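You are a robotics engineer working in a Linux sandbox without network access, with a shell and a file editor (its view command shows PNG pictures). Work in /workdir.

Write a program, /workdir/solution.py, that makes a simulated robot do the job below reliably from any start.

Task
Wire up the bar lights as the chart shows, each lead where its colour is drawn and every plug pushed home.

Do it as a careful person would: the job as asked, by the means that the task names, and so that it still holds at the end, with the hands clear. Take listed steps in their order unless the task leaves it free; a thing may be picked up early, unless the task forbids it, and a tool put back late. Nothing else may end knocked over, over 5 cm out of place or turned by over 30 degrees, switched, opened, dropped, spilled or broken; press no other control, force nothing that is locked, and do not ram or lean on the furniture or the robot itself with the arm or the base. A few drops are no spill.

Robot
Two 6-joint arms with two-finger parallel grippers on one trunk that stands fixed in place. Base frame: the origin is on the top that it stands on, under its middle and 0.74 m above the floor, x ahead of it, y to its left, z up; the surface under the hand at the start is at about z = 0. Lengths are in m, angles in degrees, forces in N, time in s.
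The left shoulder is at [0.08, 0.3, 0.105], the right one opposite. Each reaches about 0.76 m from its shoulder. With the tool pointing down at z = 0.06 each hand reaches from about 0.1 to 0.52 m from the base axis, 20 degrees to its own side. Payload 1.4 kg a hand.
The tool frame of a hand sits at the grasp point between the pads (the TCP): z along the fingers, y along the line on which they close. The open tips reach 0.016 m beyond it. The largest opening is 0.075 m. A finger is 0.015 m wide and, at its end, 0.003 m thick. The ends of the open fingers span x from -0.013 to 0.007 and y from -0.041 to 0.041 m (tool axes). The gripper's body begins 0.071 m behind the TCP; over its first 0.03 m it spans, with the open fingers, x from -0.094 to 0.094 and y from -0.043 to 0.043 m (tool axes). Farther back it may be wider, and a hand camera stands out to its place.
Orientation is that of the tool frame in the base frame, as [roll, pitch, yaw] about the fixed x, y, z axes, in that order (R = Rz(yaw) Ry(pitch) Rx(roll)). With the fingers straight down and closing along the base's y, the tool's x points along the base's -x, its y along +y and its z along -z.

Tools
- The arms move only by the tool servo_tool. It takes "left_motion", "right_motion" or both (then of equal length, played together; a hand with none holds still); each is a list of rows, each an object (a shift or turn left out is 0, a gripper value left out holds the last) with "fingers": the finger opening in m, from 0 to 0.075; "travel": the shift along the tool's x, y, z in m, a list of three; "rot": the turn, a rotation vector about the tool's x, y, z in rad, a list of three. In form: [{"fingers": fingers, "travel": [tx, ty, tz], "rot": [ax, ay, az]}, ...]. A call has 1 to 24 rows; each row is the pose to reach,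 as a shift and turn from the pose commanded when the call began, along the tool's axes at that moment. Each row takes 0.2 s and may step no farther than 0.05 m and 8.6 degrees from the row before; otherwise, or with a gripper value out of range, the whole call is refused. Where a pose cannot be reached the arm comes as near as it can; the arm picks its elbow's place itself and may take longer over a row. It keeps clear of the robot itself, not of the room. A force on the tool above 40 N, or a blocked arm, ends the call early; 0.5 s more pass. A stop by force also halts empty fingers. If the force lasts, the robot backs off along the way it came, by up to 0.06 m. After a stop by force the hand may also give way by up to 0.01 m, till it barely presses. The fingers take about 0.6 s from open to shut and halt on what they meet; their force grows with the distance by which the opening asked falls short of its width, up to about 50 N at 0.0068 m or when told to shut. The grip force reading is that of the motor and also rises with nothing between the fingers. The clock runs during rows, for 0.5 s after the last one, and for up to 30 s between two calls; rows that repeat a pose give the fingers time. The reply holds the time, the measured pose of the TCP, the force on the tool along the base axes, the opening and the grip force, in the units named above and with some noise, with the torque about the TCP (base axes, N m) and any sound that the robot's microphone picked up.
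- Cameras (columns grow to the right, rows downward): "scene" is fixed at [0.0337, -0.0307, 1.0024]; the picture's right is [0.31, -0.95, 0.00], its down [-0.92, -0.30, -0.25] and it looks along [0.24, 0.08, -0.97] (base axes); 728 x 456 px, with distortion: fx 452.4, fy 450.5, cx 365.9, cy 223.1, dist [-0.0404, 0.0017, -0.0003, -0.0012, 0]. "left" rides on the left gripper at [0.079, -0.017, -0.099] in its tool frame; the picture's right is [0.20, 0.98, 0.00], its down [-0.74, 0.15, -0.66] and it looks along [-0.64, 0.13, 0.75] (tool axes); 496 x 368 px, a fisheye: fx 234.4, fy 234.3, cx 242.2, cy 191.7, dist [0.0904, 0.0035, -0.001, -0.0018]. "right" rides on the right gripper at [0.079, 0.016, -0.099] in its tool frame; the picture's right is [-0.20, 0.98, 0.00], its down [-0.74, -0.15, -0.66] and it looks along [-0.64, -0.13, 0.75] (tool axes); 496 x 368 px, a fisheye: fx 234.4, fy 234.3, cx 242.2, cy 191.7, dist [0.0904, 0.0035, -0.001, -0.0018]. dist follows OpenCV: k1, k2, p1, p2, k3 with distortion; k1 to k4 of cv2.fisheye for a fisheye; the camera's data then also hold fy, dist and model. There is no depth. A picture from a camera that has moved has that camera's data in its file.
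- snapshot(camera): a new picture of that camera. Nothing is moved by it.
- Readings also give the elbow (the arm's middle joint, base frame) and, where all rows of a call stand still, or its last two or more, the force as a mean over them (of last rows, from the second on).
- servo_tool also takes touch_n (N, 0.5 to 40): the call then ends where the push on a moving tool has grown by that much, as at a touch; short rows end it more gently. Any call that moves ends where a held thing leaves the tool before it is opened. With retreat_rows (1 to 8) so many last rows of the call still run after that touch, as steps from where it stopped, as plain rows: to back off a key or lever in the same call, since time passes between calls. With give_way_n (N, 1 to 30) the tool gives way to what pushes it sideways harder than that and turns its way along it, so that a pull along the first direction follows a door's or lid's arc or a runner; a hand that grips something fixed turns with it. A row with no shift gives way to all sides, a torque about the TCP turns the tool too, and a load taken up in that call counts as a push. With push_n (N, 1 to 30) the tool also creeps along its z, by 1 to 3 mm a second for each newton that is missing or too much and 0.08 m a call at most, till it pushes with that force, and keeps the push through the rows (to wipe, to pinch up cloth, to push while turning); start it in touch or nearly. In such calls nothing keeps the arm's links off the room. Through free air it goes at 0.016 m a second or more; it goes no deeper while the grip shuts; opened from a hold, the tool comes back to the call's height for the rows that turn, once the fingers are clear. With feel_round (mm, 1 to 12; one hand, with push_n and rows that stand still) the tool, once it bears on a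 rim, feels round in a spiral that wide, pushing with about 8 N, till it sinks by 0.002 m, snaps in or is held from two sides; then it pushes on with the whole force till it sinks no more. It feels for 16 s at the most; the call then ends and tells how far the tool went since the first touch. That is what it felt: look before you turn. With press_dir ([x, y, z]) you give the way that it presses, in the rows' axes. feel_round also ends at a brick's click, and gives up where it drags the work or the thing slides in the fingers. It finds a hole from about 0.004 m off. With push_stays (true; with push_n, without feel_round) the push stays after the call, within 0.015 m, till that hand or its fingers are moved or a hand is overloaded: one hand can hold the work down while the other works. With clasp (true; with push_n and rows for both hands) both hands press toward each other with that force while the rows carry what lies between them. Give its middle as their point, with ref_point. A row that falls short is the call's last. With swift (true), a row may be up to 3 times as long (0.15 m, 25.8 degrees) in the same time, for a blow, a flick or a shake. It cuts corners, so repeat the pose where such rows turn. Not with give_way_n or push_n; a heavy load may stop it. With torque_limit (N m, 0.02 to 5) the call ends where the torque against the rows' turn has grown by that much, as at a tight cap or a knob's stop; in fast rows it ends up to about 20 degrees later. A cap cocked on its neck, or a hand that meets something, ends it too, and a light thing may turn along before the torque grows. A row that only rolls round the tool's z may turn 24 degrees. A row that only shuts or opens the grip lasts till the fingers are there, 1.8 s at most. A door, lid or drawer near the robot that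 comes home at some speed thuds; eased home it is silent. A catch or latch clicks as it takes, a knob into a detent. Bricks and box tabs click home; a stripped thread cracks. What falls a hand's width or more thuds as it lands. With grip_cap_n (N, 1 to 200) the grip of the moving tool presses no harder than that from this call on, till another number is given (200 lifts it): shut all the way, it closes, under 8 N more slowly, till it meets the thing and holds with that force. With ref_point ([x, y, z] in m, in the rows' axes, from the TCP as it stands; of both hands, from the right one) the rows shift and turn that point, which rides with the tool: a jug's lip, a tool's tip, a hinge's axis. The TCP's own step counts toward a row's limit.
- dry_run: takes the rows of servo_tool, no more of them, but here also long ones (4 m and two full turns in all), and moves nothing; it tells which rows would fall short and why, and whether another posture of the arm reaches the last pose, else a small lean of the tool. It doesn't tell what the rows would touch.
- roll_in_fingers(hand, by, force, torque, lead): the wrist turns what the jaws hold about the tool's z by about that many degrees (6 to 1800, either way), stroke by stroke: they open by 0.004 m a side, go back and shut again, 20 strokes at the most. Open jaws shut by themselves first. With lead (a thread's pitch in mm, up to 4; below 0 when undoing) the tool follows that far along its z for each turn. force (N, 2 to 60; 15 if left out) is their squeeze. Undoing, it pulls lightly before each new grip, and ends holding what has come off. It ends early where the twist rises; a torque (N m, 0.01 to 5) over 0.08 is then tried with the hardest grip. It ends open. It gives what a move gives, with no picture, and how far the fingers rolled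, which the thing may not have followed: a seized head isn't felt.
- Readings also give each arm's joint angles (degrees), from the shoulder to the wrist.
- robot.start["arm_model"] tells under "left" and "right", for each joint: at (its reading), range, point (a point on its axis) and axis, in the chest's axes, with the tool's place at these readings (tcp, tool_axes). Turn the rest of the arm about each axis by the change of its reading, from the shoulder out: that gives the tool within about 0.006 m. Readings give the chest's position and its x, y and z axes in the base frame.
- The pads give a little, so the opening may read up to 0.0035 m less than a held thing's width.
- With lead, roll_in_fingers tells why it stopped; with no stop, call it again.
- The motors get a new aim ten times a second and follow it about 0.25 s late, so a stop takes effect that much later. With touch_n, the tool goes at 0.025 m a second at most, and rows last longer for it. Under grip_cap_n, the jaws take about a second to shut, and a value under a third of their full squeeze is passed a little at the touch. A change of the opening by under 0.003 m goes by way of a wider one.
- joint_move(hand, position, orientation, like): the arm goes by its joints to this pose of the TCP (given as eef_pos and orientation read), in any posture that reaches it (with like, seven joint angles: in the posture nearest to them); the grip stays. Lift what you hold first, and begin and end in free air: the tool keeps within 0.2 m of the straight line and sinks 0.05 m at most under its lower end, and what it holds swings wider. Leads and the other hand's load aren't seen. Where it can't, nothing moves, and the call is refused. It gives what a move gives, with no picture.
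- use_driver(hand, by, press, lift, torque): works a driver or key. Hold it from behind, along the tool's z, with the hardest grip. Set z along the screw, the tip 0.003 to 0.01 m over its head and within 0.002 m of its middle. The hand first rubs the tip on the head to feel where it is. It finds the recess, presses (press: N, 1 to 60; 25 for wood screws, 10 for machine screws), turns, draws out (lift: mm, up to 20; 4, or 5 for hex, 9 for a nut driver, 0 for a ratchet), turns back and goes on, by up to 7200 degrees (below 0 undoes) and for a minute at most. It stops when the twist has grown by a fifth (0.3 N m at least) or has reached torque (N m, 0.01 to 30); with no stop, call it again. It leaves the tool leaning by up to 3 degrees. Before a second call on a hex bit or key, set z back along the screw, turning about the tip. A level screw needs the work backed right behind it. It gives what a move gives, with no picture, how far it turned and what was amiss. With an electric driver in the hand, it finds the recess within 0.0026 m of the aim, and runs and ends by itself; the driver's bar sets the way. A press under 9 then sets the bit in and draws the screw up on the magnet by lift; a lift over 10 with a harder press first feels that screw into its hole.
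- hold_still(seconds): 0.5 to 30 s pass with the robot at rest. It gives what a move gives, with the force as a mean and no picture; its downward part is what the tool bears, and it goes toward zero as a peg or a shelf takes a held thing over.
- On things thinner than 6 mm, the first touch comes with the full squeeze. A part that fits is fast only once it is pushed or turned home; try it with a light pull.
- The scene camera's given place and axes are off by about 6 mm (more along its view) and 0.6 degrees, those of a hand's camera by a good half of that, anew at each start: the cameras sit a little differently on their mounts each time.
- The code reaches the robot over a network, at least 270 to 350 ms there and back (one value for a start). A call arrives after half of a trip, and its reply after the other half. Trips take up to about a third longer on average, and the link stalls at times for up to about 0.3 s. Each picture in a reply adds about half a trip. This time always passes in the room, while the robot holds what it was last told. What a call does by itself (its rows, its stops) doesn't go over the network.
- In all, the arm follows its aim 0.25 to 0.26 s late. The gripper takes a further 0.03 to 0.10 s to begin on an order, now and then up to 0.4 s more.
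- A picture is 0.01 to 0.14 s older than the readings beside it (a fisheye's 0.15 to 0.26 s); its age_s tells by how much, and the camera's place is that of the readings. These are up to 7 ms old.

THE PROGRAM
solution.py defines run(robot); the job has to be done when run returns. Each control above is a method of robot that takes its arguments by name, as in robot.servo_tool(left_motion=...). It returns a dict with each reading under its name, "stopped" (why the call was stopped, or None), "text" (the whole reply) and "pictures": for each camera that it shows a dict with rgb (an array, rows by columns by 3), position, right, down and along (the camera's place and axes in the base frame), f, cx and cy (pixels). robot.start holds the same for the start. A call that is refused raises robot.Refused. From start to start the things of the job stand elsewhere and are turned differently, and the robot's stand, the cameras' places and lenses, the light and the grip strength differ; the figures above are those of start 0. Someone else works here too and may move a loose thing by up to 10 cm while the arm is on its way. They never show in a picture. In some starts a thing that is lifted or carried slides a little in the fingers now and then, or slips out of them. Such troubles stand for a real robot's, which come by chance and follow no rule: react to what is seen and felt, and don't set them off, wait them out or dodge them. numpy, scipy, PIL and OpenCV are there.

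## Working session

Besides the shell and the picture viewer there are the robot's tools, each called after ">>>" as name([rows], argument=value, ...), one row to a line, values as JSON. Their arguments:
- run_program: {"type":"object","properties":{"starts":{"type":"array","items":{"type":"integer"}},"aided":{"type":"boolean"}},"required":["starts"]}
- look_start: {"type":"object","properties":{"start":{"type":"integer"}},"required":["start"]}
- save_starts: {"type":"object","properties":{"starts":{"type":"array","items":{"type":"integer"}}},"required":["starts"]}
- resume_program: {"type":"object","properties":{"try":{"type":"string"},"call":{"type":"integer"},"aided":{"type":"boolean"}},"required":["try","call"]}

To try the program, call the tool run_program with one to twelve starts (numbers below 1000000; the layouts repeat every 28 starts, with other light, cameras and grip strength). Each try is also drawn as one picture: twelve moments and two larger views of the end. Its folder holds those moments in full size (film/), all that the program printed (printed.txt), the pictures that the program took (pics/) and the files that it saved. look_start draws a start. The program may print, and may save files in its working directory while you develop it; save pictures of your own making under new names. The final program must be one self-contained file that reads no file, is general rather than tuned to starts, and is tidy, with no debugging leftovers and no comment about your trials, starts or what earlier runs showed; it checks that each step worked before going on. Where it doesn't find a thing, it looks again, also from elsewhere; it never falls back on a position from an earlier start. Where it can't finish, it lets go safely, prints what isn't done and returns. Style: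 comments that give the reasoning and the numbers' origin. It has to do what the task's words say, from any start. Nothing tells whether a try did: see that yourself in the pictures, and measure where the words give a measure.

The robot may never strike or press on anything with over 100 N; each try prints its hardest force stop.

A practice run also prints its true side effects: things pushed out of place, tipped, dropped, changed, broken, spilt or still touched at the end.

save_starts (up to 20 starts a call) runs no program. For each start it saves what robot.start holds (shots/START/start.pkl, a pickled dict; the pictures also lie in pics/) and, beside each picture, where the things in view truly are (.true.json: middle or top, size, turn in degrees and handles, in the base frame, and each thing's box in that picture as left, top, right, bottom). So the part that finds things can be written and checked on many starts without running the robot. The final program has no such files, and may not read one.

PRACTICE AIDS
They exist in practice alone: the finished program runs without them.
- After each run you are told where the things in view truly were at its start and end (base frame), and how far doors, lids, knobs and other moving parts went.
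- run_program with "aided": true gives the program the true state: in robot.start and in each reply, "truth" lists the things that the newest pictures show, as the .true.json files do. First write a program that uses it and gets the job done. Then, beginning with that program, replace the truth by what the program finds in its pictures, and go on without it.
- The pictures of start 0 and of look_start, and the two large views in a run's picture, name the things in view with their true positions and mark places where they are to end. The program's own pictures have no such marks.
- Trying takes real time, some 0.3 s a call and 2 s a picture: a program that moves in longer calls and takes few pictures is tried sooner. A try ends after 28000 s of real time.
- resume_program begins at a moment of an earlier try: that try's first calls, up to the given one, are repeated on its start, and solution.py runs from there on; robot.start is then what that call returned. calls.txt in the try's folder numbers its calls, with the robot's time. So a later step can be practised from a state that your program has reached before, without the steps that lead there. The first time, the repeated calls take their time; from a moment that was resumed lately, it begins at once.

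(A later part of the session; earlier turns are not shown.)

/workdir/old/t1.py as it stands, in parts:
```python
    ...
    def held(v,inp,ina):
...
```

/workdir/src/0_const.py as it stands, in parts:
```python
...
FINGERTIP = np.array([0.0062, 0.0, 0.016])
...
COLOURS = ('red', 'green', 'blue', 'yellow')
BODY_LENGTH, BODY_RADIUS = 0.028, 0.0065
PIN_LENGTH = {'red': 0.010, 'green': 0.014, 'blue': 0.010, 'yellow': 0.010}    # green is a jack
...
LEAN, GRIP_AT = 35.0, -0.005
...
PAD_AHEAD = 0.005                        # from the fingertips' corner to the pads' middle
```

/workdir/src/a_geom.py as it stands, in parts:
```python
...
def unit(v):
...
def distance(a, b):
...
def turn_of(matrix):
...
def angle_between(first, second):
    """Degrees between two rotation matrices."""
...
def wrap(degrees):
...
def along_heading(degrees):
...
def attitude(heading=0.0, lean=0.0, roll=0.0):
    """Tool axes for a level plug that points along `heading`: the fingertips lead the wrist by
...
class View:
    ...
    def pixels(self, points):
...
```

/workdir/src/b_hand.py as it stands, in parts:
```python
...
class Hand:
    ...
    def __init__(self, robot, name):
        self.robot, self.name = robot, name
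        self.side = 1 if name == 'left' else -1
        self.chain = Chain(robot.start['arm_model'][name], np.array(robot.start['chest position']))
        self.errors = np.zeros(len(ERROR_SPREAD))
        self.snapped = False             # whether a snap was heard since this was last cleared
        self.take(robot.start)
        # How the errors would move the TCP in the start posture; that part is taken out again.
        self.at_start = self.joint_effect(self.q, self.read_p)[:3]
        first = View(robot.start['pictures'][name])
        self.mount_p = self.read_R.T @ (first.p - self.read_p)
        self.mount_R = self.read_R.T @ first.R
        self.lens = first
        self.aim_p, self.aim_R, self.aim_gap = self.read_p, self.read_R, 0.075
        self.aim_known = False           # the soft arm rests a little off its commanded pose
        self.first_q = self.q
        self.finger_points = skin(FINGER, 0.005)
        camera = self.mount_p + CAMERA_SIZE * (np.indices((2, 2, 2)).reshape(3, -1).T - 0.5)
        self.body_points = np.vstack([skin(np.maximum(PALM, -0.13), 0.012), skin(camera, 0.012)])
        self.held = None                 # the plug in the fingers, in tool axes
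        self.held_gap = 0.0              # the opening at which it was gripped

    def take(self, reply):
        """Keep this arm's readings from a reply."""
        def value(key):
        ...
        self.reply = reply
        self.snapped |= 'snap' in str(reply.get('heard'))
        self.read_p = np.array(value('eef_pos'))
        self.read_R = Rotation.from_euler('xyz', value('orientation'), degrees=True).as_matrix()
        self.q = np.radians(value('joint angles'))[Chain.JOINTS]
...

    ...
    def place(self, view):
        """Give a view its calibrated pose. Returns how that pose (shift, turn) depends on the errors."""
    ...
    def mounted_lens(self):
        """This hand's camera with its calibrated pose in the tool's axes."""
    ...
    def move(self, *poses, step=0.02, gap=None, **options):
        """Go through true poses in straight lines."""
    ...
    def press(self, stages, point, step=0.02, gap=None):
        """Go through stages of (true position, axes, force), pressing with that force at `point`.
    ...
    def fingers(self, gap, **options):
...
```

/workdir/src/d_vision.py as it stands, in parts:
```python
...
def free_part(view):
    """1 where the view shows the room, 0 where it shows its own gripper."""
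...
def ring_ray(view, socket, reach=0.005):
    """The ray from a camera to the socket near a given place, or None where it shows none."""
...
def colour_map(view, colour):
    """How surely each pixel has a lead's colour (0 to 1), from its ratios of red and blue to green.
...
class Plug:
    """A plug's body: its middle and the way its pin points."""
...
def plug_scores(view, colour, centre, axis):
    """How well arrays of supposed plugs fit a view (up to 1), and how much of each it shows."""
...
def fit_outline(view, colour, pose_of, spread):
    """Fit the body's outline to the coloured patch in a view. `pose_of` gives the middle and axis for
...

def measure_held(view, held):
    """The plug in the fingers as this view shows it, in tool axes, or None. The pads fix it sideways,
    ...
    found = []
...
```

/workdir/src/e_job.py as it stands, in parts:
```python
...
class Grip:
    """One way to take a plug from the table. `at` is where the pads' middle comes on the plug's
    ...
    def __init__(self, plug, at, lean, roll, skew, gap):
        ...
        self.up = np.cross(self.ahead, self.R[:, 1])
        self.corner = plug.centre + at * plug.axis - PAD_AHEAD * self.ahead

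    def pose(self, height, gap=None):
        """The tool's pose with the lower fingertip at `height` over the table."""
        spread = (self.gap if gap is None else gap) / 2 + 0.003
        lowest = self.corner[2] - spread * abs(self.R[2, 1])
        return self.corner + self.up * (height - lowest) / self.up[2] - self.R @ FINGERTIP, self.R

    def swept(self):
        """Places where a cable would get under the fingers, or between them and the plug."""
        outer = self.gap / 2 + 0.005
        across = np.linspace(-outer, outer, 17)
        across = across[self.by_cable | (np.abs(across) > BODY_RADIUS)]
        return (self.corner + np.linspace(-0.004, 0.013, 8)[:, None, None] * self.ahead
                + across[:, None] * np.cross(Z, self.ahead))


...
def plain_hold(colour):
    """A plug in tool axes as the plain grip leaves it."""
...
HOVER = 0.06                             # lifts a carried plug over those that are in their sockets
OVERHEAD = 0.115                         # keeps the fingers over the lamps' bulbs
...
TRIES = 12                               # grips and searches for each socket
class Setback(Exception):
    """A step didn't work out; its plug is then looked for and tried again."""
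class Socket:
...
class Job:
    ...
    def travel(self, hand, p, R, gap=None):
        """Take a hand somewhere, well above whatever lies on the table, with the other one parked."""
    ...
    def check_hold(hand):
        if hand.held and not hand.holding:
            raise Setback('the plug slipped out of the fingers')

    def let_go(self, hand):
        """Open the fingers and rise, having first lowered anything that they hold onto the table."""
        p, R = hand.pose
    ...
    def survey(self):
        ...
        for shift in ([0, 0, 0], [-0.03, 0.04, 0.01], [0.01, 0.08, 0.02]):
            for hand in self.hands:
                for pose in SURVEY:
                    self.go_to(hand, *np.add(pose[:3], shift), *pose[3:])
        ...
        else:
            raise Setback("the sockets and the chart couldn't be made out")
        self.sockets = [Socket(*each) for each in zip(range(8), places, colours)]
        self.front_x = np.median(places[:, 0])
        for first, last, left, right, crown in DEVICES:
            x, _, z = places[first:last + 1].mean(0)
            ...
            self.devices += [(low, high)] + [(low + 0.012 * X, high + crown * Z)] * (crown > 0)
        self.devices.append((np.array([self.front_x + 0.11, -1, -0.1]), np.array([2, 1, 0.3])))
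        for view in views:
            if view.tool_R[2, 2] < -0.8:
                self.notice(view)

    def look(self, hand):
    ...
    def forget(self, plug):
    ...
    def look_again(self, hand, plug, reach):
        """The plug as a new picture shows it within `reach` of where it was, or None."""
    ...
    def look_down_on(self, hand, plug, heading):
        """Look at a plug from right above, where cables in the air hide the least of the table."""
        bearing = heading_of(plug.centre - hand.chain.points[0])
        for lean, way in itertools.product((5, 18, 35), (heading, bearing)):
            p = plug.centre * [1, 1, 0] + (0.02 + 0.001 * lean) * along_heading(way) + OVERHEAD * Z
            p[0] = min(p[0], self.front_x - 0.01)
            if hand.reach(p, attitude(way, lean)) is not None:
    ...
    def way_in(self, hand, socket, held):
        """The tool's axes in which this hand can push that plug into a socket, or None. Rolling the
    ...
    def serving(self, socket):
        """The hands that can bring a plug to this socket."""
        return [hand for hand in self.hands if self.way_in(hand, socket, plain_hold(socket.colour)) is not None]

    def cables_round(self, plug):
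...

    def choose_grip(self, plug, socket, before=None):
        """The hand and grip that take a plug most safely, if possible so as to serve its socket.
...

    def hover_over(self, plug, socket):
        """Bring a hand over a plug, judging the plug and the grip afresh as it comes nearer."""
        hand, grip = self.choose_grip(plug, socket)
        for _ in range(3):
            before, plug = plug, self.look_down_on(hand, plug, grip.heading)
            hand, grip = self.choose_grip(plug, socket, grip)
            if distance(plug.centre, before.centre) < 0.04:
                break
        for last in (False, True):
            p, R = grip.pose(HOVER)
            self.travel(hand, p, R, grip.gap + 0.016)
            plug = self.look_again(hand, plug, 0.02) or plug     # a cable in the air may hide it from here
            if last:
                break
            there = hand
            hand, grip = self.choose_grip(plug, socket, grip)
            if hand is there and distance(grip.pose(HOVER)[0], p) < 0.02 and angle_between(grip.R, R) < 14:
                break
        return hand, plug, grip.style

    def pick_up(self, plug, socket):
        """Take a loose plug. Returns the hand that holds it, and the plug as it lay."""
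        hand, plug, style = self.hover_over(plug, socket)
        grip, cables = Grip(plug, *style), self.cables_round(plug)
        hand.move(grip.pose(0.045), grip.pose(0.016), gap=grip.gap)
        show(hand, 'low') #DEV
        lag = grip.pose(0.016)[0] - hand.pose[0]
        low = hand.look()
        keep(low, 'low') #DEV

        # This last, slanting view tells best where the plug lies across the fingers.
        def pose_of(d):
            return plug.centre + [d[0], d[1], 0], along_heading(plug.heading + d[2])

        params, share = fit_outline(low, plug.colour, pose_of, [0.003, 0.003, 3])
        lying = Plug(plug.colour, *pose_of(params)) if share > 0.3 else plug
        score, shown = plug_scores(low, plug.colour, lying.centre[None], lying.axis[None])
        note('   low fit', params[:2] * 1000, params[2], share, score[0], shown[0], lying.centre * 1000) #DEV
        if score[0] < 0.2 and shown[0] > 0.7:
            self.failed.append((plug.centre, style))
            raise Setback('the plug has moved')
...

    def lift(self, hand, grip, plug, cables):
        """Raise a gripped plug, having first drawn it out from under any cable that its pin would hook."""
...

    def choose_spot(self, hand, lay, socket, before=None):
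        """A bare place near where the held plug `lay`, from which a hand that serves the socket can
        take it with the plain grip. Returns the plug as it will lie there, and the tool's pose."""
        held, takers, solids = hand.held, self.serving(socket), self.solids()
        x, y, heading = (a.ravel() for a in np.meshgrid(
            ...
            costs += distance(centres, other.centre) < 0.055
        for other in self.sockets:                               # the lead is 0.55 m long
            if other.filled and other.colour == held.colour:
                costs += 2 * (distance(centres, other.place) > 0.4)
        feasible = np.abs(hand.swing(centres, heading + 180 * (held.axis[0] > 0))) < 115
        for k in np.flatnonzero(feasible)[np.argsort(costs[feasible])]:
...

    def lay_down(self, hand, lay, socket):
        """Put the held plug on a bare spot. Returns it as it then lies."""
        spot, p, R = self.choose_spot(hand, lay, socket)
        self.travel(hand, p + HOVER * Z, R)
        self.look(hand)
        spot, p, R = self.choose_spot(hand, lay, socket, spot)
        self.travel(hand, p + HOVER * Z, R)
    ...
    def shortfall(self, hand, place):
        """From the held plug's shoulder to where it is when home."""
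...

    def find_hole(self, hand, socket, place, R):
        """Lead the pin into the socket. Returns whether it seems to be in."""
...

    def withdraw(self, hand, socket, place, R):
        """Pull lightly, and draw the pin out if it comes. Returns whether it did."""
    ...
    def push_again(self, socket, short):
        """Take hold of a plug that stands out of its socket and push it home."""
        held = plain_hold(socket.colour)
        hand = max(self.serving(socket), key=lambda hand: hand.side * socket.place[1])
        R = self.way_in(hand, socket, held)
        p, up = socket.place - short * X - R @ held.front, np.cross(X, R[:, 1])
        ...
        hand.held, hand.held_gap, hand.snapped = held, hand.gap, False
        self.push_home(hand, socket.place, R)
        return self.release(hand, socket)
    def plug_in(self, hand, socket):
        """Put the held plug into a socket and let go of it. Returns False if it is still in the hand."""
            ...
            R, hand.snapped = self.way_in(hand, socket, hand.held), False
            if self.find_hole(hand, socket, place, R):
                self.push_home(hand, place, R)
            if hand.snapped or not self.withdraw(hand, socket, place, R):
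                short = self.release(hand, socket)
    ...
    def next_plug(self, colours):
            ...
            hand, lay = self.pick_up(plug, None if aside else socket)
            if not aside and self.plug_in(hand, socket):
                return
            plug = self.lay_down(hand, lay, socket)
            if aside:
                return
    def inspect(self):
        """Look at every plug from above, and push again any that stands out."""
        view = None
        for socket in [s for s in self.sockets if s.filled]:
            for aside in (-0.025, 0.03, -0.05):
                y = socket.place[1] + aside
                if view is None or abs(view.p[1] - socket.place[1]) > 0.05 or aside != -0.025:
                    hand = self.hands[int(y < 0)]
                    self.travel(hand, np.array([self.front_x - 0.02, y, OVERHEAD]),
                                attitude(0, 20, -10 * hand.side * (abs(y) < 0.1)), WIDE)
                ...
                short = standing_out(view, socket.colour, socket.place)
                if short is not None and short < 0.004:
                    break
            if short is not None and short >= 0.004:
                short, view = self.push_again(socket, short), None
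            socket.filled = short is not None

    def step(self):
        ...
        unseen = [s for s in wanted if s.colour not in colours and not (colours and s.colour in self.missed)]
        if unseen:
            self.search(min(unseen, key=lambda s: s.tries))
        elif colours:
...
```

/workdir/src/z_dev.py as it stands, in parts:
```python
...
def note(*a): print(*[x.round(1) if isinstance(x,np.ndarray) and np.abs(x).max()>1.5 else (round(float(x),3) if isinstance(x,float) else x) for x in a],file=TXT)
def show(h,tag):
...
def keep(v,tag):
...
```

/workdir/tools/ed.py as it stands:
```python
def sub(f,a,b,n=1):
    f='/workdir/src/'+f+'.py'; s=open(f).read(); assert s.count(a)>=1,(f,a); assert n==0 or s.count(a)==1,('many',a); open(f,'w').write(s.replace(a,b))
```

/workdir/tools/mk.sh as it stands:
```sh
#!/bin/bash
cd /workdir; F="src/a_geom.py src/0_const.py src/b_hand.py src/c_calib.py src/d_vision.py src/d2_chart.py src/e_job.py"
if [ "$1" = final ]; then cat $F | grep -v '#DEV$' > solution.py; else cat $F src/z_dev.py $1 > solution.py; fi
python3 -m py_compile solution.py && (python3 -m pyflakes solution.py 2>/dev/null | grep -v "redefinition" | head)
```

View /workdir/v/a.png

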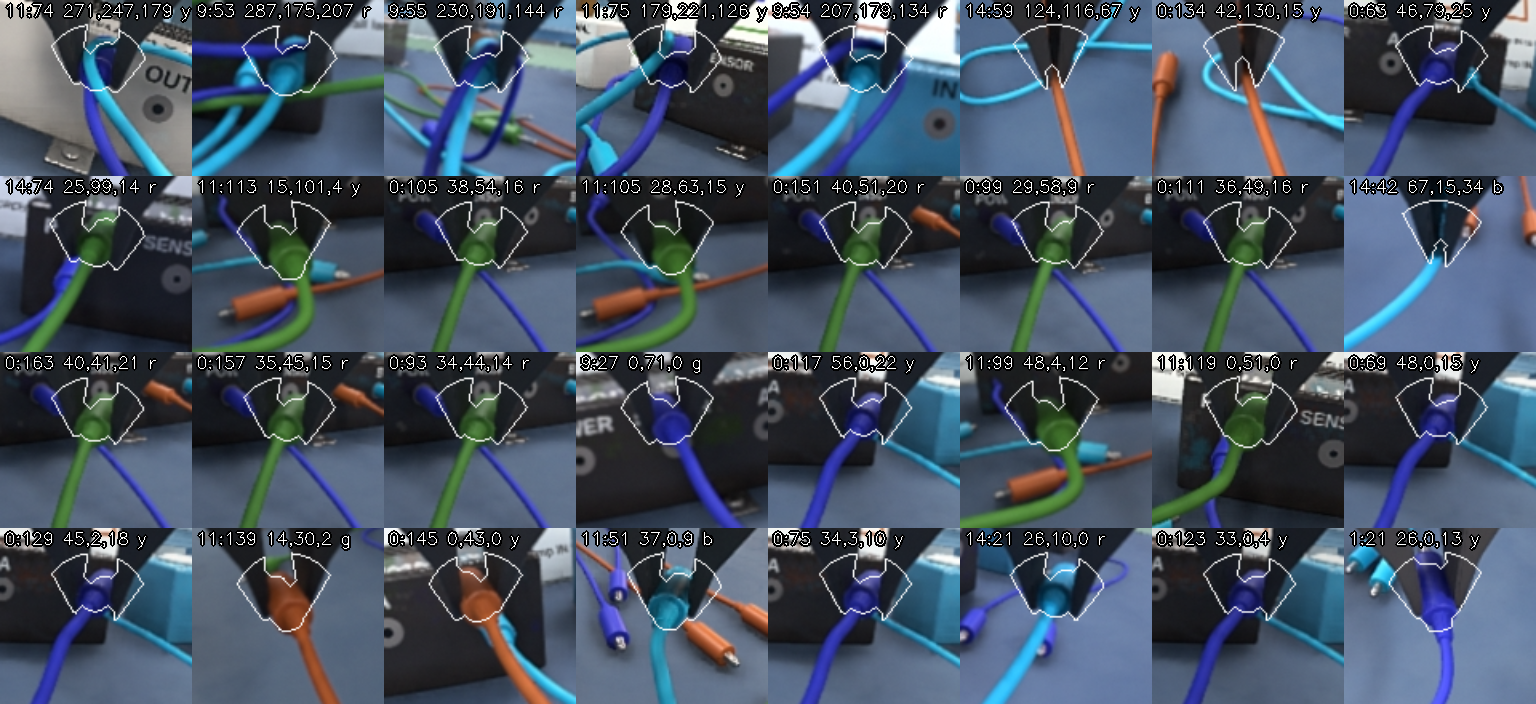

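```bash
cd /workdir; cp -r src old/src_015; cat > /tmp/e1.py <<'EOF'
from ed import sub
sub('b_hand', """        self.snapped = False             # whether a snap was heard since this was last cleared
""", """        self.snapped = False             # whether a plug was heard to go home since this was last cleared
        self.popped = False              # the same for a plug that was pulled out
""")
sub('b_hand', """        self.snapped |= 'snap' in str(reply.get('heard'))
""", """        self.snapped |= 'snap' in str(reply.get('heard'))
        self.popped |= 'pop' in str(reply.get('heard'))
""")
sub('d_vision', '''def measure_held(view, held):''', '''def ranged(plug, above):
    """A plug seen at a slant, placed along its line of sight by a sighting from above. An arm may
    take the table for 6 mm lower than it is, which would put such a plug 12 mm too far out."""
    slopes = [(p.centre - p.view.p) / (p.centre - p.view.p)[2] for p in (plug, above)]
    level = [p.centre + slope * (BODY_RADIUS - p.centre[2]) for p, slope in zip((plug, above), slopes)]
    spread = slopes[0] - slopes[1]
    rise = np.clip((level[1] - level[0]) @ spread / (spread @ spread + 0.2), -0.003, 0.008)
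    return Plug(plug.colour, level[0] + rise * slopes[0], plug.axis, plug.score, plug.view)


def snagged_lead(view):
    """The colour of another lead that hangs on the fingers or on their plug, or None. Only such a
    cable shows in front of them, where it covers 100 pixels and more."""
    lens = view.hand.mounted_lens()
    solid = ndimage.binary_erosion(free_part(view) == 0, iterations=8).astype(np.uint8)
    cv2.circle(solid, lens.pixels(view.held.centre).round().astype(int).tolist(), 10, 1, -1)
    rows, columns = np.indices(solid.shape)
    solid[distance(np.stack([columns, rows], -1), lens.pixels(FINGERTIP)) > 45] = 0
    covered = {colour: ndimage.binary_opening(colour_map(view, colour) > 0.5, np.ones((3, 3)))[solid > 0].sum()
               for colour in COLOURS if colour != view.held.colour}
    note('   snag', *[int(n) for n in covered.values()]) #DEV
    return max(covered, key=covered.get) if max(covered.values()) > 40 else None


def measure_held(view, held):''')

sub('e_job', """        self.corner = plug.centre + at * plug.axis - PAD_AHEAD * self.ahead
""", """        self.corner = plug.centre + at * plug.axis - PAD_AHEAD * self.ahead
        # The pressed fingertips meet the table at a good half of the height that the cameras give.
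        self.table = 0.6 * (plug.centre[2] - BODY_RADIUS)
""")
sub('e_job', """        lowest = self.corner[2] - spread * abs(self.R[2, 1])
""", """        lowest = self.corner[2] - self.table - spread * abs(self.R[2, 1])
""")
sub('e_job', """        across = across[self.by_cable | (np.abs(across) > BODY_RADIUS)]
""", "")
sub('e_job', '''"""Places where a cable would get under the fingers, or between them and the plug."""''',
 '''"""Places where a cable would get under the fingers or between them."""''')
sub('e_job', """        if hand.held and not hand.holding:
            raise Setback('the plug slipped out of the fingers')
""", """        if hand.held and not hand.holding:
            raise Setback('the plug slipped out of the fingers')
        if hand.held and hand.popped:
            raise Setback('a plug was pulled out of its socket')
""")
sub('e_job', """        self.sockets = [Socket(*each) for each in zip(range(8), places, colours)]
        self.front_x = np.median(places[:, 0])
""", """        # The devices stand in one line, which is better known than each socket's own depth.
        self.front_x, _, level = np.median(places, axis=0)
        places[np.abs(places[:, 0] - self.front_x) < 0.005, 0] = self.front_x
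        places[:, 2] = (places[:, 2] + level) / 2
        self.sockets = [Socket(*each) for each in zip(range(8), places, colours)]
""")
sub('e_job', """        for lean, way in itertools.product((5, 18, 35), (heading, bearing)):
            p = plug.centre * [1, 1, 0] + (0.02 + 0.001 * lean) * along_heading(way) + OVERHEAD * Z
""", """        for lean, way in itertools.product((3, 12, 22, 35), (heading, bearing)):
            # This puts the plug about 17 degrees inside the picture's steepest edge.
            p = plug.centre * [1, 1, 0] + (0.028 - 0.002 * lean) * along_heading(way) + OVERHEAD * Z
""")
sub('e_job', '''        """The hands that can bring a plug to this socket."""
        return [hand for hand in self.hands if self.way_in(hand, socket, plain_hold(socket.colour)) is not None]
''', '''        """The hands that can bring a plug to this socket, the nearer one first."""
        return [hand for hand in sorted(self.hands, key=lambda hand: -hand.side * socket.place[1])
                if self.way_in(hand, socket, plain_hold(socket.colour)) is not None]
''')
sub('e_job', """    def choose_grip(self, plug, socket, before=None):""", """    def choose_grip(self, plug, socket, hands, before=None):""")
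sub('e_job', """            for hand in self.hands:
                total = (cost""", """            for hand in hands:
                total = (cost""")
s=open('/workdir/src/e_job.py').read()
a=s.index('    def hover_over('); b=s.index('    def lift(')
s=s[:a]+'''    def hover_over(self, plug, socket):
        """Bring a hand over a plug, judging the plug and the grip afresh as it comes nearer.
        Returns the hand, the plug as seen from right above and as seen last, and the grip's style."""
        hand, grip = self.choose_grip(plug, socket, self.hands)
        for hands in (self.hands, self.hands, None):
            above, looked = self.look_down_on(hand, plug, grip.heading), hand
            hand, grip = self.choose_grip(above, socket, hands or [hand], grip)
            moved, plug = distance(above.centre, plug.centre), above
            if hand is looked and moved < 0.04:
                break
        for last in (False, True):
            p, R = grip.pose(HOVER)
            self.travel(hand, p, R, grip.gap + 0.016)
            seen = self.look_again(hand, plug, 0.02)             # a cable in the air may hide it from here
            plug = ranged(seen, above) if seen else plug
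            if last:
                break
            grip = self.choose_grip(plug, socket, [hand], grip)[1]
            if distance(grip.pose(HOVER)[0], p) < 0.02 and angle_between(grip.R, R) < 14:
                break
        return hand, above, plug, grip.style

    def pick_up(self, plug, socket):
        """Take a loose plug. Returns the hand that holds it, and the plug as it lay."""
        hand, above, plug, style = self.hover_over(plug, socket)
        grip, cables = Grip(plug, *style), self.cables_round(plug)
        hand.move(grip.pose(0.045), grip.pose(0.016), gap=grip.gap)
        show(hand, 'low') #DEV
        lag = grip.pose(0.016)[0] - hand.pose[0]
        low = hand.look()
        keep(low, 'low') #DEV

        # This last, slanting view tells best where the plug lies across the fingers.
        def pose_of(d):
            return plug.centre + [d[0], d[1], 0], along_heading(plug.heading + d[2])

        params, share = fit_outline(low, plug.colour, pose_of, [0.003, 0.003, 3])
        lying = ranged(Plug(plug.colour, *pose_of(params), view=low), above) if share > 0.3 else plug
        score, shown = plug_scores(low, plug.colour, lying.centre[None], lying.axis[None])
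        note('   low fit', params[:2] * 1000, params[2], share, score[0], shown[0], lying.centre * 1000) #DEV
        self.failed.append((plug.centre, style))                 # struck out again once the grip has worked
        if score[0] < 0.2 and shown[0] > 0.7:
            raise Setback('the plug has moved')
        self.forget(plug)
        self.moves += 1
        grip = Grip(lying, *style)
        self.close_on(hand, grip, lag)

        # The plug lies on the table, and so does the lower fingertip unless a cable is under it.
        p, R = hand.pose
        table = np.clip((p + R @ FINGERTIP)[2] - 0.0095 * abs(R[2, 1]), grip.table - 0.003, grip.table + 0.002)
        centre = lying.centre * [1, 1, 0] + (table + BODY_RADIUS) * Z
        hand.held = Plug(plug.colour, R.T @ (centre - p) * [1, 0, 1], unit(R.T @ lying.axis * [1, 0, 1]))
        hand.held_gap = hand.gap
        note('   hold', (hand.held.centre - plain_hold('red').centre) @ attitude(0, LEAN).T * 1000, np.degrees(np.arctan2(hand.held.axis[2], -hand.held.axis[0])), 'table', table * 1000) #DEV
        self.lift(hand, grip, lying, cables)
        self.failed.pop()
        return hand, lying

    def close_on(self, hand, grip, lag):
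        """Set the fingertips lightly on the table, so that the pads reach below the plug's middle,
        and shut them. `lag` is how far the hand trails its aim."""
        p, R = grip.pose(0.0)
        hand.press([(p + lag, R, 0 * Z), (p + lag, R, -2 * Z)], grip.corner, 0.007)
        show(hand, 'down') #DEV
        note('   tip', (hand.pose[0] + hand.pose[1] @ FINGERTIP) * 1000, 'off', (hand.pose[0] - p) * 1000) #DEV
        if (hand.pose[0] - p)[2] > 0.007:
            raise Setback('the fingers landed on something')
        # The pads give, so a body of 13 mm reads as 11 to 12, and a cable of 4 mm as 1 to 4.
        width, least, most = (0.004, 0.0008, 0.009) if grip.by_cable else (0.013, 0.009, 0.0135)
        if grip.style[2]:                                        # rolled, the lower finger rises as it shuts
            hand.press([(grip.pose(0.0, width)[0] + lag, R, -2 * Z)], grip.corner, gap=width + 0.003)
        hand.fingers(0.0)
        show(hand, 'shut') #DEV
        if not least < hand.gap < most:
            raise Setback("the fingers didn't close on the plug alone")

'''+s[b:]
a=s.index('    def find_hole('); b=s.index('    def withdraw(')
s=s[:a]+'''    def approach(self, hand, place, R):
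        """Lead the pin at the socket until something holds it back. Returns the aim for the tool
        that would then have the plug home."""
        pin, home = PIN_LENGTH[hand.held.colour], place - R @ hand.held.front
        # Friction makes the hand trail its aim by a steady 1 to 3 mm as long as it keeps going the
        # same way. So it comes in short steps, and that lag is measured and added to the aim.
        lag = np.zeros(3)
        for away, gain in ((0.016, 0.0), (0.0105, 0.9), (0.006, 0.5), (0.003, 0.4), (0.001, 0.4),
                           (-0.004, 0.3), (-0.008, 0.3), (-0.012, 0.0)):
            hand.move((home + lag - (pin + away) * X, R), step=0.012)
            miss = self.shortfall(hand, place) - (pin + away) * X
            note('    near', away, (self.shortfall(hand, place) - pin * X) * 1000) #DEV
            self.check_hold(hand)
            if away < 0 and miss[0] > 0.0025:
                break
            lag += gain * miss * [away > 0.002, 1, 1]
        return home + lag

    def insert(self, hand, place, R):
        """Find the hole with the pin and push the plug home."""
        pin, home = PIN_LENGTH[hand.held.colour], self.approach(hand, place, R)
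        touch = home - (self.shortfall(hand, place)[0] - 0.003) * X
        # The hole's chamfer takes a pin from 2 mm off. If that fails, the tip circles on the face.
        circling = [(touch + 0.00028 * (k + 8) * np.array([0, np.cos(0.8 * k), np.sin(0.8 * k)]), R, X)
                    for k in range(16)]
        for search in ([], circling):
            if search:
                hand.press([(touch, R, 0 * X)] + search + [(touch, R, X)], place)
                note('    circled', (self.shortfall(hand, place) - pin * X) * 1000, hand.force) #DEV
            hand.press([(touch, R, X), (home, R, 3 * X), (home, R, 6 * X)], place, 0.012)
            note('    6N', (self.shortfall(hand, place) - pin * X) * 1000, hand.force, hand.snapped) #DEV
            # With 6 N on it the arm flexes, and a pin on the face reads as 2 to 5 mm deep.
            if search or self.shortfall(hand, place)[0] < pin - 0.005:
                self.push_home(hand, place, R, (17, 22, 26) if search else (17, 22))
            if hand.snapped:
                return

    def push_home(self, hand, place, R, forces):
        """Push harder and harder until the socket snaps, which takes about 15 N."""
        home = place - R @ hand.held.front - self.shortfall(hand, place) * [0, 1, 1]
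        for force in forces:
            # Each push eases off within its call, as an arm that ends a call straining counts as blocked.
            ended = hand.press([(home, R, force * X)] * 3 + [(home, R, 0 * X)], place, 0.025)
            note('    push', force, self.shortfall(hand, place) * 1000, hand.force, hand.snapped, np.degrees(turn_of(hand.pose[1] @ R.T))) #DEV
            self.check_hold(hand)
            if hand.snapped or not ended:
                return

'''+s[b:]
open('/workdir/src/e_job.py','w').write(s)
sub('e_job', """            if self.find_hole(hand, socket, place, R):
                self.push_home(hand, place, R)
""", """            self.insert(hand, place, R)
""")
sub('e_job', """        hand = max(self.serving(socket), key=lambda hand: hand.side * socket.place[1])
""", """        hand = self.serving(socket)[0]
""")
sub('e_job', "self.push_home(hand, socket.place, R)", "self.push_home(hand, socket.place, R, (17, 22))")
sub('e_job', '''    def choose_spot(self, hand, lay, socket, before=None):
        """A bare place near where the held plug `lay`, from which a hand that serves the socket can
        take it with the plain grip. Returns the plug as it will lie there, and the tool's pose."""
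''', '''    def choose_spot(self, hand, lay, socket, snagged, before=None):
        """A bare place near where the held plug `lay`, from which a hand that serves the socket can
        take it with the plain grip. Returns the plug as it will lie there, and the tool's pose."""
''')
sub('e_job', """        for other in self.sockets:                               # the lead is 0.55 m long
            if other.filled and other.colour == held.colour:
                costs += 2 * (distance(centres, other.place) > 0.4)
""", """        if snagged:                                              # just far enough to get out from under it
            costs += 5 * np.abs(distance(centres, lay.centre) - 0.06) + 0.003 * np.abs(wrap(lay.heading - heading))
        for colour, length in ((held.colour, 0.4), (snagged, 0.52)):     # a lead is 0.55 m long
            costs += 2 * (sum(distance(centres, s.place) for s in self.sockets
                              if s.filled and s.colour == colour) > length)
""")
sub('e_job', """    def lay_down(self, hand, lay, socket):""", """    def lay_down(self, hand, lay, socket, snagged):""")
sub('e_job', "self.choose_spot(hand, lay, socket)", "self.choose_spot(hand, lay, socket, snagged)")
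sub('e_job', "self.choose_spot(hand, lay, socket, spot)", "self.choose_spot(hand, lay, socket, snagged, spot)")
sub('e_job', """            if not aside and self.plug_in(hand, socket):
                return
            plug = self.lay_down(hand, lay, socket)
""", """            snagged = snagged_lead(self.look(hand))
            note('!! snagged', snagged) if snagged else None #DEV
            if not aside and not snagged and self.plug_in(hand, socket):
                return
            plug = self.lay_down(hand, lay, socket, snagged)
""")
sub('e_job', """        view = None
        for socket in [s for s in self.sockets if s.filled]:
            for aside in (-0.025, 0.03, -0.05):
""", """        view = None
        for hand in self.hands:
            hand.popped = False
        for socket in [s for s in self.sockets if s.filled]:
            empty = False
            for aside in (-0.025, 0.03, -0.05):
""")
sub('e_job', """                if short is not None and short < 0.004:
                    break
            if short is not None and short >= 0.004:
                short, view = self.push_again(socket, short), None
            socket.filled = short is not None
""", """                empty = ring_ray(view, socket.place) is not None and short is None
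                note('   inspect', socket, short, empty) #DEV
                if empty or short is not None and short < 0.004:
                    break
            socket.filled = not empty
            if short is not None and short >= 0.004:
                self.push_again(socket, short)
                view = None
""")
sub('e_job', """        if unseen:
            self.search(""", """        if any(hand.popped for hand in self.hands):
            self.inspect()
        elif unseen:
            self.search(""")
sub('e_job', """        self.devices.append((np.array([self.front_x + 0.11, -1, -0.1]), np.array([2, 1, 0.3])))
""", """        self.devices.append((np.array([self.front_x + 0.11, -1, -0.1]), np.array([2, 1, 0.3])))
        for socket in self.sockets:
            if not self.serving(socket):
                socket.tries = TRIES
""")
EOF
PYTHONPATH=tools python3 /tmp/e1.py && tools/mk.sh && grep -n "grip.swept" -B2 -A2 src/e_job.py
```

```text
313-            cost += sum(0.4 + 0.6 * (style == tried) for where, tried in self.failed
314-                        if distance(where, plug.centre) < 0.015 and tried[0] == style[0])
315:            cost += 3 * min(1.0, 6 * cables.at(grip.swept(), plug.colour if grip.by_cable else None).mean())
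316-            cost += 0.2 * (before is not None and style[3] != before.style[3])
317-            stages = [(grip.pose(height), gap) for height, gap in
```

```bash
cd /workdir; rm -rf runs/*/pics
```

```text
(no output)
```

>>> run_program(starts=[0,1,4,9,11,19], aided=true)

```text
start 0: the program ran to its end; ended at 635 s after 422 calls; force stops 1, the hardest at 40 N; side effects: none; picture: runs/016_start0/film.png
truly, at the start (base frame, m): red lead middle [0.38, -0.183, 0.002]; red plug middle [0.317, -0.052, 0.007], turned -176.0 degrees; red plug middle [0.356, -0.028, 0.007], turned 95.0 degrees; green lead middle [0.226, 0.167, 0.002]; green plug middle [0.238, 0.012, 0.007], turned -180.0 degrees; green plug middle [0.283, 0.022, 0.007], turned 18.0 degrees; yellow lead middle [0.393, 0.276, 0.002]; yellow plug middle [0.368, 0.132, 0.007], turned 150.0 degrees; yellow plug middle [0.413, 0.12, 0.007], turned 112.0 degrees; blue lead middle [0.221, -0.208, 0.002]; blue plug middle [0.184, -0.058, 0.007], turned 177.0 degrees; blue plug middle [0.23, -0.054, 0.007], turned 12.0 degrees; wiring chart middle [0.678, 0.002, 0.133], turned -89.0 degrees
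truly, at the end (base frame, m): red lead middle [0.298, 0.222, 0.013]; red plug middle [0.435, 0.34, 0.039], turned -86.0 degrees; red plug middle [0.435, 0.108, 0.039], turned -68.0 degrees; green lead middle [0.29, 0.145, 0.016]; green plug middle [0.438, 0.056, 0.04], turned -96.0 degrees; green plug middle [0.438, 0.225, 0.04], turned -90.0 degrees; yellow lead middle [0.326, -0.156, 0.014]; yellow plug middle [0.435, -0.174, 0.04], turned 90.0 degrees; yellow plug middle [0.435, -0.049, 0.04], turned 94.0 degrees; blue lead middle [0.307, -0.161, 0.016]; blue plug middle [0.436, 0.004, 0.04], turned 81.0 degrees; blue plug middle [0.435, -0.3, 0.039], turned -69.0 degrees
Trying again: the fingers didn't close on the plug alone.

start 1: the program ran to its end; ended at 641 s after 411 calls; force stops 0; side effects: none; picture: runs/016_start1/film.png
truly, at the start (base frame, m): red lead middle [0.381, -0.338, 0.002]; red plug middle [0.395, -0.209, 0.007], turned 172.0 degrees; red plug middle [0.438, -0.194, 0.007], turned 37.0 degrees; green lead middle [0.34, 0.149, 0.002]; green plug middle [0.237, 0.031, 0.007], turned 139.0 degrees; green plug middle [0.274, 0.01, 0.007], turned -5.0 degrees; yellow lead middle [0.328, 0.079, 0.006]; yellow plug middle [0.278, -0.058, 0.007], turned -41.0 degrees; yellow plug middle [0.294, -0.074, 0.007], turned -16.0 degrees; blue lead middle [0.189, -0.283, 0.002]; blue plug middle [0.201, -0.13, 0.007], turned 159.0 degrees; blue plug middle [0.246, -0.14, 0.007], turned -6.0 degrees; wiring chart middle [0.675, -0.17, 0.133], turned -84.0 degrees
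truly, at the end (base frame, m): red lead middle [0.324, 0.133, 0.02]; red plug middle [0.436, 0.24, 0.04], turned -89.0 degrees; red plug middle [0.435, 0.008, 0.039], turned 40.0 degrees; green lead middle [0.327, -0.024, 0.02]; green plug middle [0.438, -0.044, 0.04], turned -94.0 degrees; green plug middle [0.438, 0.125, 0.04], turned 99.0 degrees; yellow lead middle [0.328, -0.132, 0.019]; yellow plug middle [0.435, -0.148, 0.039], turned -87.0 degrees; yellow plug middle [0.436, -0.275, 0.04], turned -72.0 degrees; blue lead middle [0.308, -0.25, 0.013]; blue plug middle [0.436, -0.096, 0.04], turned -81.0 degrees; blue plug middle [0.435, -0.4, 0.039], turned -79.0 degrees
Trying again: the fingers didn't close on the plug alone.

start 4: the program ran to its end; ended at 605 s after 388 calls; force stops 0; side effects: none; picture: runs/016_start4/film.png
truly, at the start (base frame, m): red lead middle [0.306, -0.095, 0.004]; red plug middle [0.267, 0.051, 0.007], turned 114.0 degrees; red plug middle [0.313, 0.054, 0.007], turned 61.0 degrees; green lead middle [0.235, 0.362, 0.002]; green plug middle [0.261, 0.208, 0.007], turned -175.0 degrees; green plug middle [0.305, 0.223, 0.007], turned 23.0 degrees; yellow lead middle [0.395, 0.247, 0.002]; yellow plug middle [0.369, 0.105, 0.007], turned 149.0 degrees; yellow plug middle [0.413, 0.091, 0.007], turned 111.0 degrees; blue lead middle [0.357, -0.162, 0.002]; blue plug middle [0.275, -0.032, 0.007], turned -162.0 degrees; blue plug middle [0.317, -0.013, 0.007], turned 31.0 degrees; wiring chart middle [0.673, 0.029, 0.133], turned -88.0 degrees
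truly, at the end (base frame, m): red lead middle [0.32, 0.165, 0.021]; red plug middle [0.435, 0.34, 0.039], turned -66.0 degrees; red plug middle [0.334, -0.006, 0.007], turned -99.0 degrees; green lead middle [0.29, 0.145, 0.014]; green plug middle [0.438, 0.056, 0.04], turned -98.0 degrees; green plug middle [0.438, 0.225, 0.04], turned -98.0 degrees; yellow lead middle [0.3, -0.08, 0.022]; yellow plug middle [0.435, -0.047, 0.04], turned -94.0 degrees; yellow plug middle [0.436, -0.175, 0.04], turned 91.0 degrees; blue lead middle [0.327, -0.131, 0.026]; blue plug middle [0.436, 0.004, 0.039], turned -46.0 degrees; blue plug middle [0.435, -0.299, 0.041], turned -108.0 degrees; wiring chart middle [0.673, 0.029, 0.133], turned -88.0 degrees
Trying again: a plug was pulled out of its socket.
Trying again: the arm was stopped on its way.
Trying again: the fingers didn't close on the plug alone.
Trying again: the plug isn't where it was.
Trying again: the plug isn't where it was.
Gave up: 0.0751 is not a number from 0 to 0.075.
Not done: socket 3 from the left (red) has no plug pushed home.

start 9: the program ran to its end; ended at 588 s after 371 calls; force stops 0; side effects: none; picture: runs/016_start9/film.png
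truly, at the start (base frame, m): red lead middle [0.367, -0.239, 0.002]; red plug middle [0.413, -0.094, 0.007], turned 65.0 degrees; red plug middle [0.455, -0.112, 0.007], turned -20.0 degrees; green lead middle [0.311, 0.148, 0.002]; green plug middle [0.31, 0.002, 0.007], turned 34.0 degrees; green plug middle [0.356, -0.005, 0.007], turned 0.0 degrees; yellow lead middle [0.325, 0.328, 0.002]; yellow plug middle [0.332, 0.174, 0.007], turned 116.0 degrees; yellow plug middle [0.377, 0.183, 0.007], turned 158.0 degrees; blue lead middle [0.28, -0.106, 0.002]; blue plug middle [0.19, 0.018, 0.007], turned -171.0 degrees; blue plug middle [0.231, 0.039, 0.007], turned 38.0 degrees; wiring chart middle [0.681, 0.012, 0.133], turned -87.0 degrees
truly, at the end (base frame, m): red lead middle [0.309, 0.223, 0.02]; red plug middle [0.435, 0.34, 0.039], turned -94.0 degrees; red plug middle [0.435, 0.108, 0.039], turned -64.0 degrees; green lead middle [0.295, 0.123, 0.019]; green plug middle [0.438, 0.056, 0.04], turned -92.0 degrees; green plug middle [0.438, 0.225, 0.04], turned -99.0 degrees; yellow lead middle [0.324, -0.038, 0.016]; yellow plug middle [0.436, -0.175, 0.04], turned 133.0 degrees; yellow plug middle [0.435, -0.047, 0.04], turned -81.0 degrees; blue lead middle [0.384, -0.186, 0.022]; blue plug middle [0.435, 0.004, 0.039], turned 44.0 degrees; blue plug middle [0.436, -0.3, 0.04], turned -89.0 degrees
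Trying again: the plug isn't where it was.
Trying again: the plug isn't where it was.

start 11: the program crashed; ended at 914 s after 561 calls; force stops 0; side effects: bl blue lead a is still touched; bl yellow lead is still touched; picture: runs/016_start11/film.png
truly, at the start (base frame, m): red lead middle [0.39, -0.145, 0.003]; red plug middle [0.335, -0.005, 0.007], turned -125.0 degrees; red plug middle [0.376, 0.01, 0.007], turned -178.0 degrees; green lead middle [0.274, 0.304, 0.002]; green plug middle [0.208, 0.163, 0.007], turned 151.0 degrees; green plug middle [0.252, 0.15, 0.007], turned -12.0 degrees; yellow lead middle [0.398, 0.344, 0.002]; yellow plug middle [0.378, 0.22, 0.007], turned 113.0 degrees; yellow plug middle [0.413, 0.191, 0.007], turned 127.0 degrees; blue lead middle [0.34, -0.073, 0.004]; blue plug middle [0.24, 0.044, 0.007], turned 33.0 degrees; blue plug middle [0.279, 0.068, 0.007], turned 33.0 degrees; wiring chart middle [0.685, 0.142, 0.133], turned -91.0 degrees
truly, at the end (base frame, m): red lead middle [0.383, 0.184, 0.03]; red plug middle [0.435, 0.158, 0.04], turned 85.0 degrees; red plug middle [0.434, 0.388, 0.04], turned -79.0 degrees; green lead middle [0.29, 0.195, 0.016]; green plug middle [0.438, 0.106, 0.04], turned 105.0 degrees; green plug middle [0.438, 0.275, 0.04], turned -149.0 degrees; yellow lead middle [0.321, -0.026, 0.043]; yellow plug middle [0.436, 0.002, 0.04], turned -92.0 degrees; yellow plug middle [0.436, -0.125, 0.04], turned 93.0 degrees; blue lead middle [0.369, -0.053, 0.034]; blue plug middle [0.266, -0.019, 0.063], turned 146.0 degrees; blue plug middle [0.436, -0.25, 0.04], turned -83.0 degrees; wiring chart middle [0.685, 0.142, 0.133], turned -91.0 degrees; rinser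 star middle [0.28, -0.81, 0.008], turned -78.0 degrees
Trying again: the plug has moved.
Trying again: the plug isn't where it was.
Trying again: the plug has moved.
Trying again: the plug has moved.
Trying again: the fingers didn't close on the plug alone.
Trying again: the fingers didn't close on the plug alone.
Trying again: the fingers didn't close on the plug alone.
Trying again: the fingers didn't close on the plug alone.
Traceback (most recent call last):
  File "solution.py", line 1711, in run
    try: _run(_Spy(robot))
         ~~~~^^^^^^^^^^^^^
  File "solution.py", line 1666, in run
    job.wire_up()
    ~~~~~~~~~~~^^
  File "solution.py", line 1653, in wire_up
    if not self.step():
           ~~~~~~~~~^^
  File "solution.py", line 1642, in step
    self.next_plug(colours)
    ~~~~~~~~~~~~~~^^^^^^^^^
  File "solution.py", line 1604, in next_plug
    plug = self.lay_down(hand, lay, socket, snagged)
  File "solution.py", line 1409, in lay_down
    self.look(hand)
    ~~~~~~~~~^^^^^^
  File "solution.py", line 1134, in look
    view = hand.look()
  File "solution.py", line 285, in look
    view = View(self.robot.snapshot(camera=self.name)['pictures'][self.name])
                ~~~~~~~~~~~~~~~~~~~^^^^^^^^^^^^^^^^^^
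  File "solution.py", line 1699, in snapshot
    if time.time()-T0>LIMIT[0] or NC[0]>LIMIT[1]: raise RuntimeError('dev cut-off')
                                                  ^^^^^^^^^^^^^^^^^^^^^^^^^^^^^^^^^
RuntimeError: dev cut-off

start 19: the program ran to its end; ended at 662 s after 352 calls; force stops 0; side effects: none; picture: runs/016_start19/film.png
truly, at the start (base frame, m): red lead middle [0.377, -0.197, 0.002]; red plug middle [0.354, -0.053, 0.007], turned 167.0 degrees; red plug middle [0.399, -0.042, 0.007], turned 77.0 degrees; green lead middle [0.245, 0.182, 0.002]; green plug middle [0.285, 0.031, 0.007], turned -169.0 degrees; green plug middle [0.328, 0.049, 0.007], turned 28.0 degrees; yellow lead middle [0.37, 0.302, 0.002]; yellow plug middle [0.401, 0.172, 0.007], turned 171.0 degrees; yellow plug middle [0.42, 0.156, 0.007], turned -20.0 degrees; blue lead middle [0.183, -0.137, 0.002]; wiring chart middle [0.69, 0.011, 0.133], turned -89.0 degrees
truly, at the end (base frame, m): red lead middle [0.325, 0.215, 0.019]; red plug middle [0.435, 0.34, 0.039], turned -56.0 degrees; red plug middle [0.435, 0.108, 0.039], turned 82.0 degrees; green lead middle [0.291, 0.147, 0.014]; green plug middle [0.438, 0.056, 0.04], turned 99.0 degrees; green plug middle [0.436, 0.225, 0.04], turned 100.0 degrees; yellow lead middle [0.327, 0.105, 0.009]; yellow plug middle [0.435, -0.048, 0.039], turned 98.0 degrees; yellow plug middle [0.444, 0.131, 0.006], turned 179.0 degrees; blue lead middle [0.329, -0.148, 0.015]; blue plug middle [0.435, -0.3, 0.039], turned -52.0 degrees; blue plug middle [0.435, 0.004, 0.039], turned 54.0 degrees
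Trying again: the fingers didn't close on the plug alone.
Trying again: the fingers didn't close on the plug alone.
Trying again: the fingers didn't close on the plug alone.
Trying again: the fingers didn't close on the plug alone.
Trying again: the plug isn't where it was.
Trying again: the plug isn't where it was.
Trying again: the plug isn't where it was.
Trying again: the plug isn't where it was.
Trying again: the plug isn't where it was.
Trying again: the fingers didn't close on the plug alone.
Trying again: the fingers didn't close on the plug alone.
Trying again: the fingers didn't close on the plug alone.
Not done: socket 7 from the left (yellow) has no plug pushed home.
```

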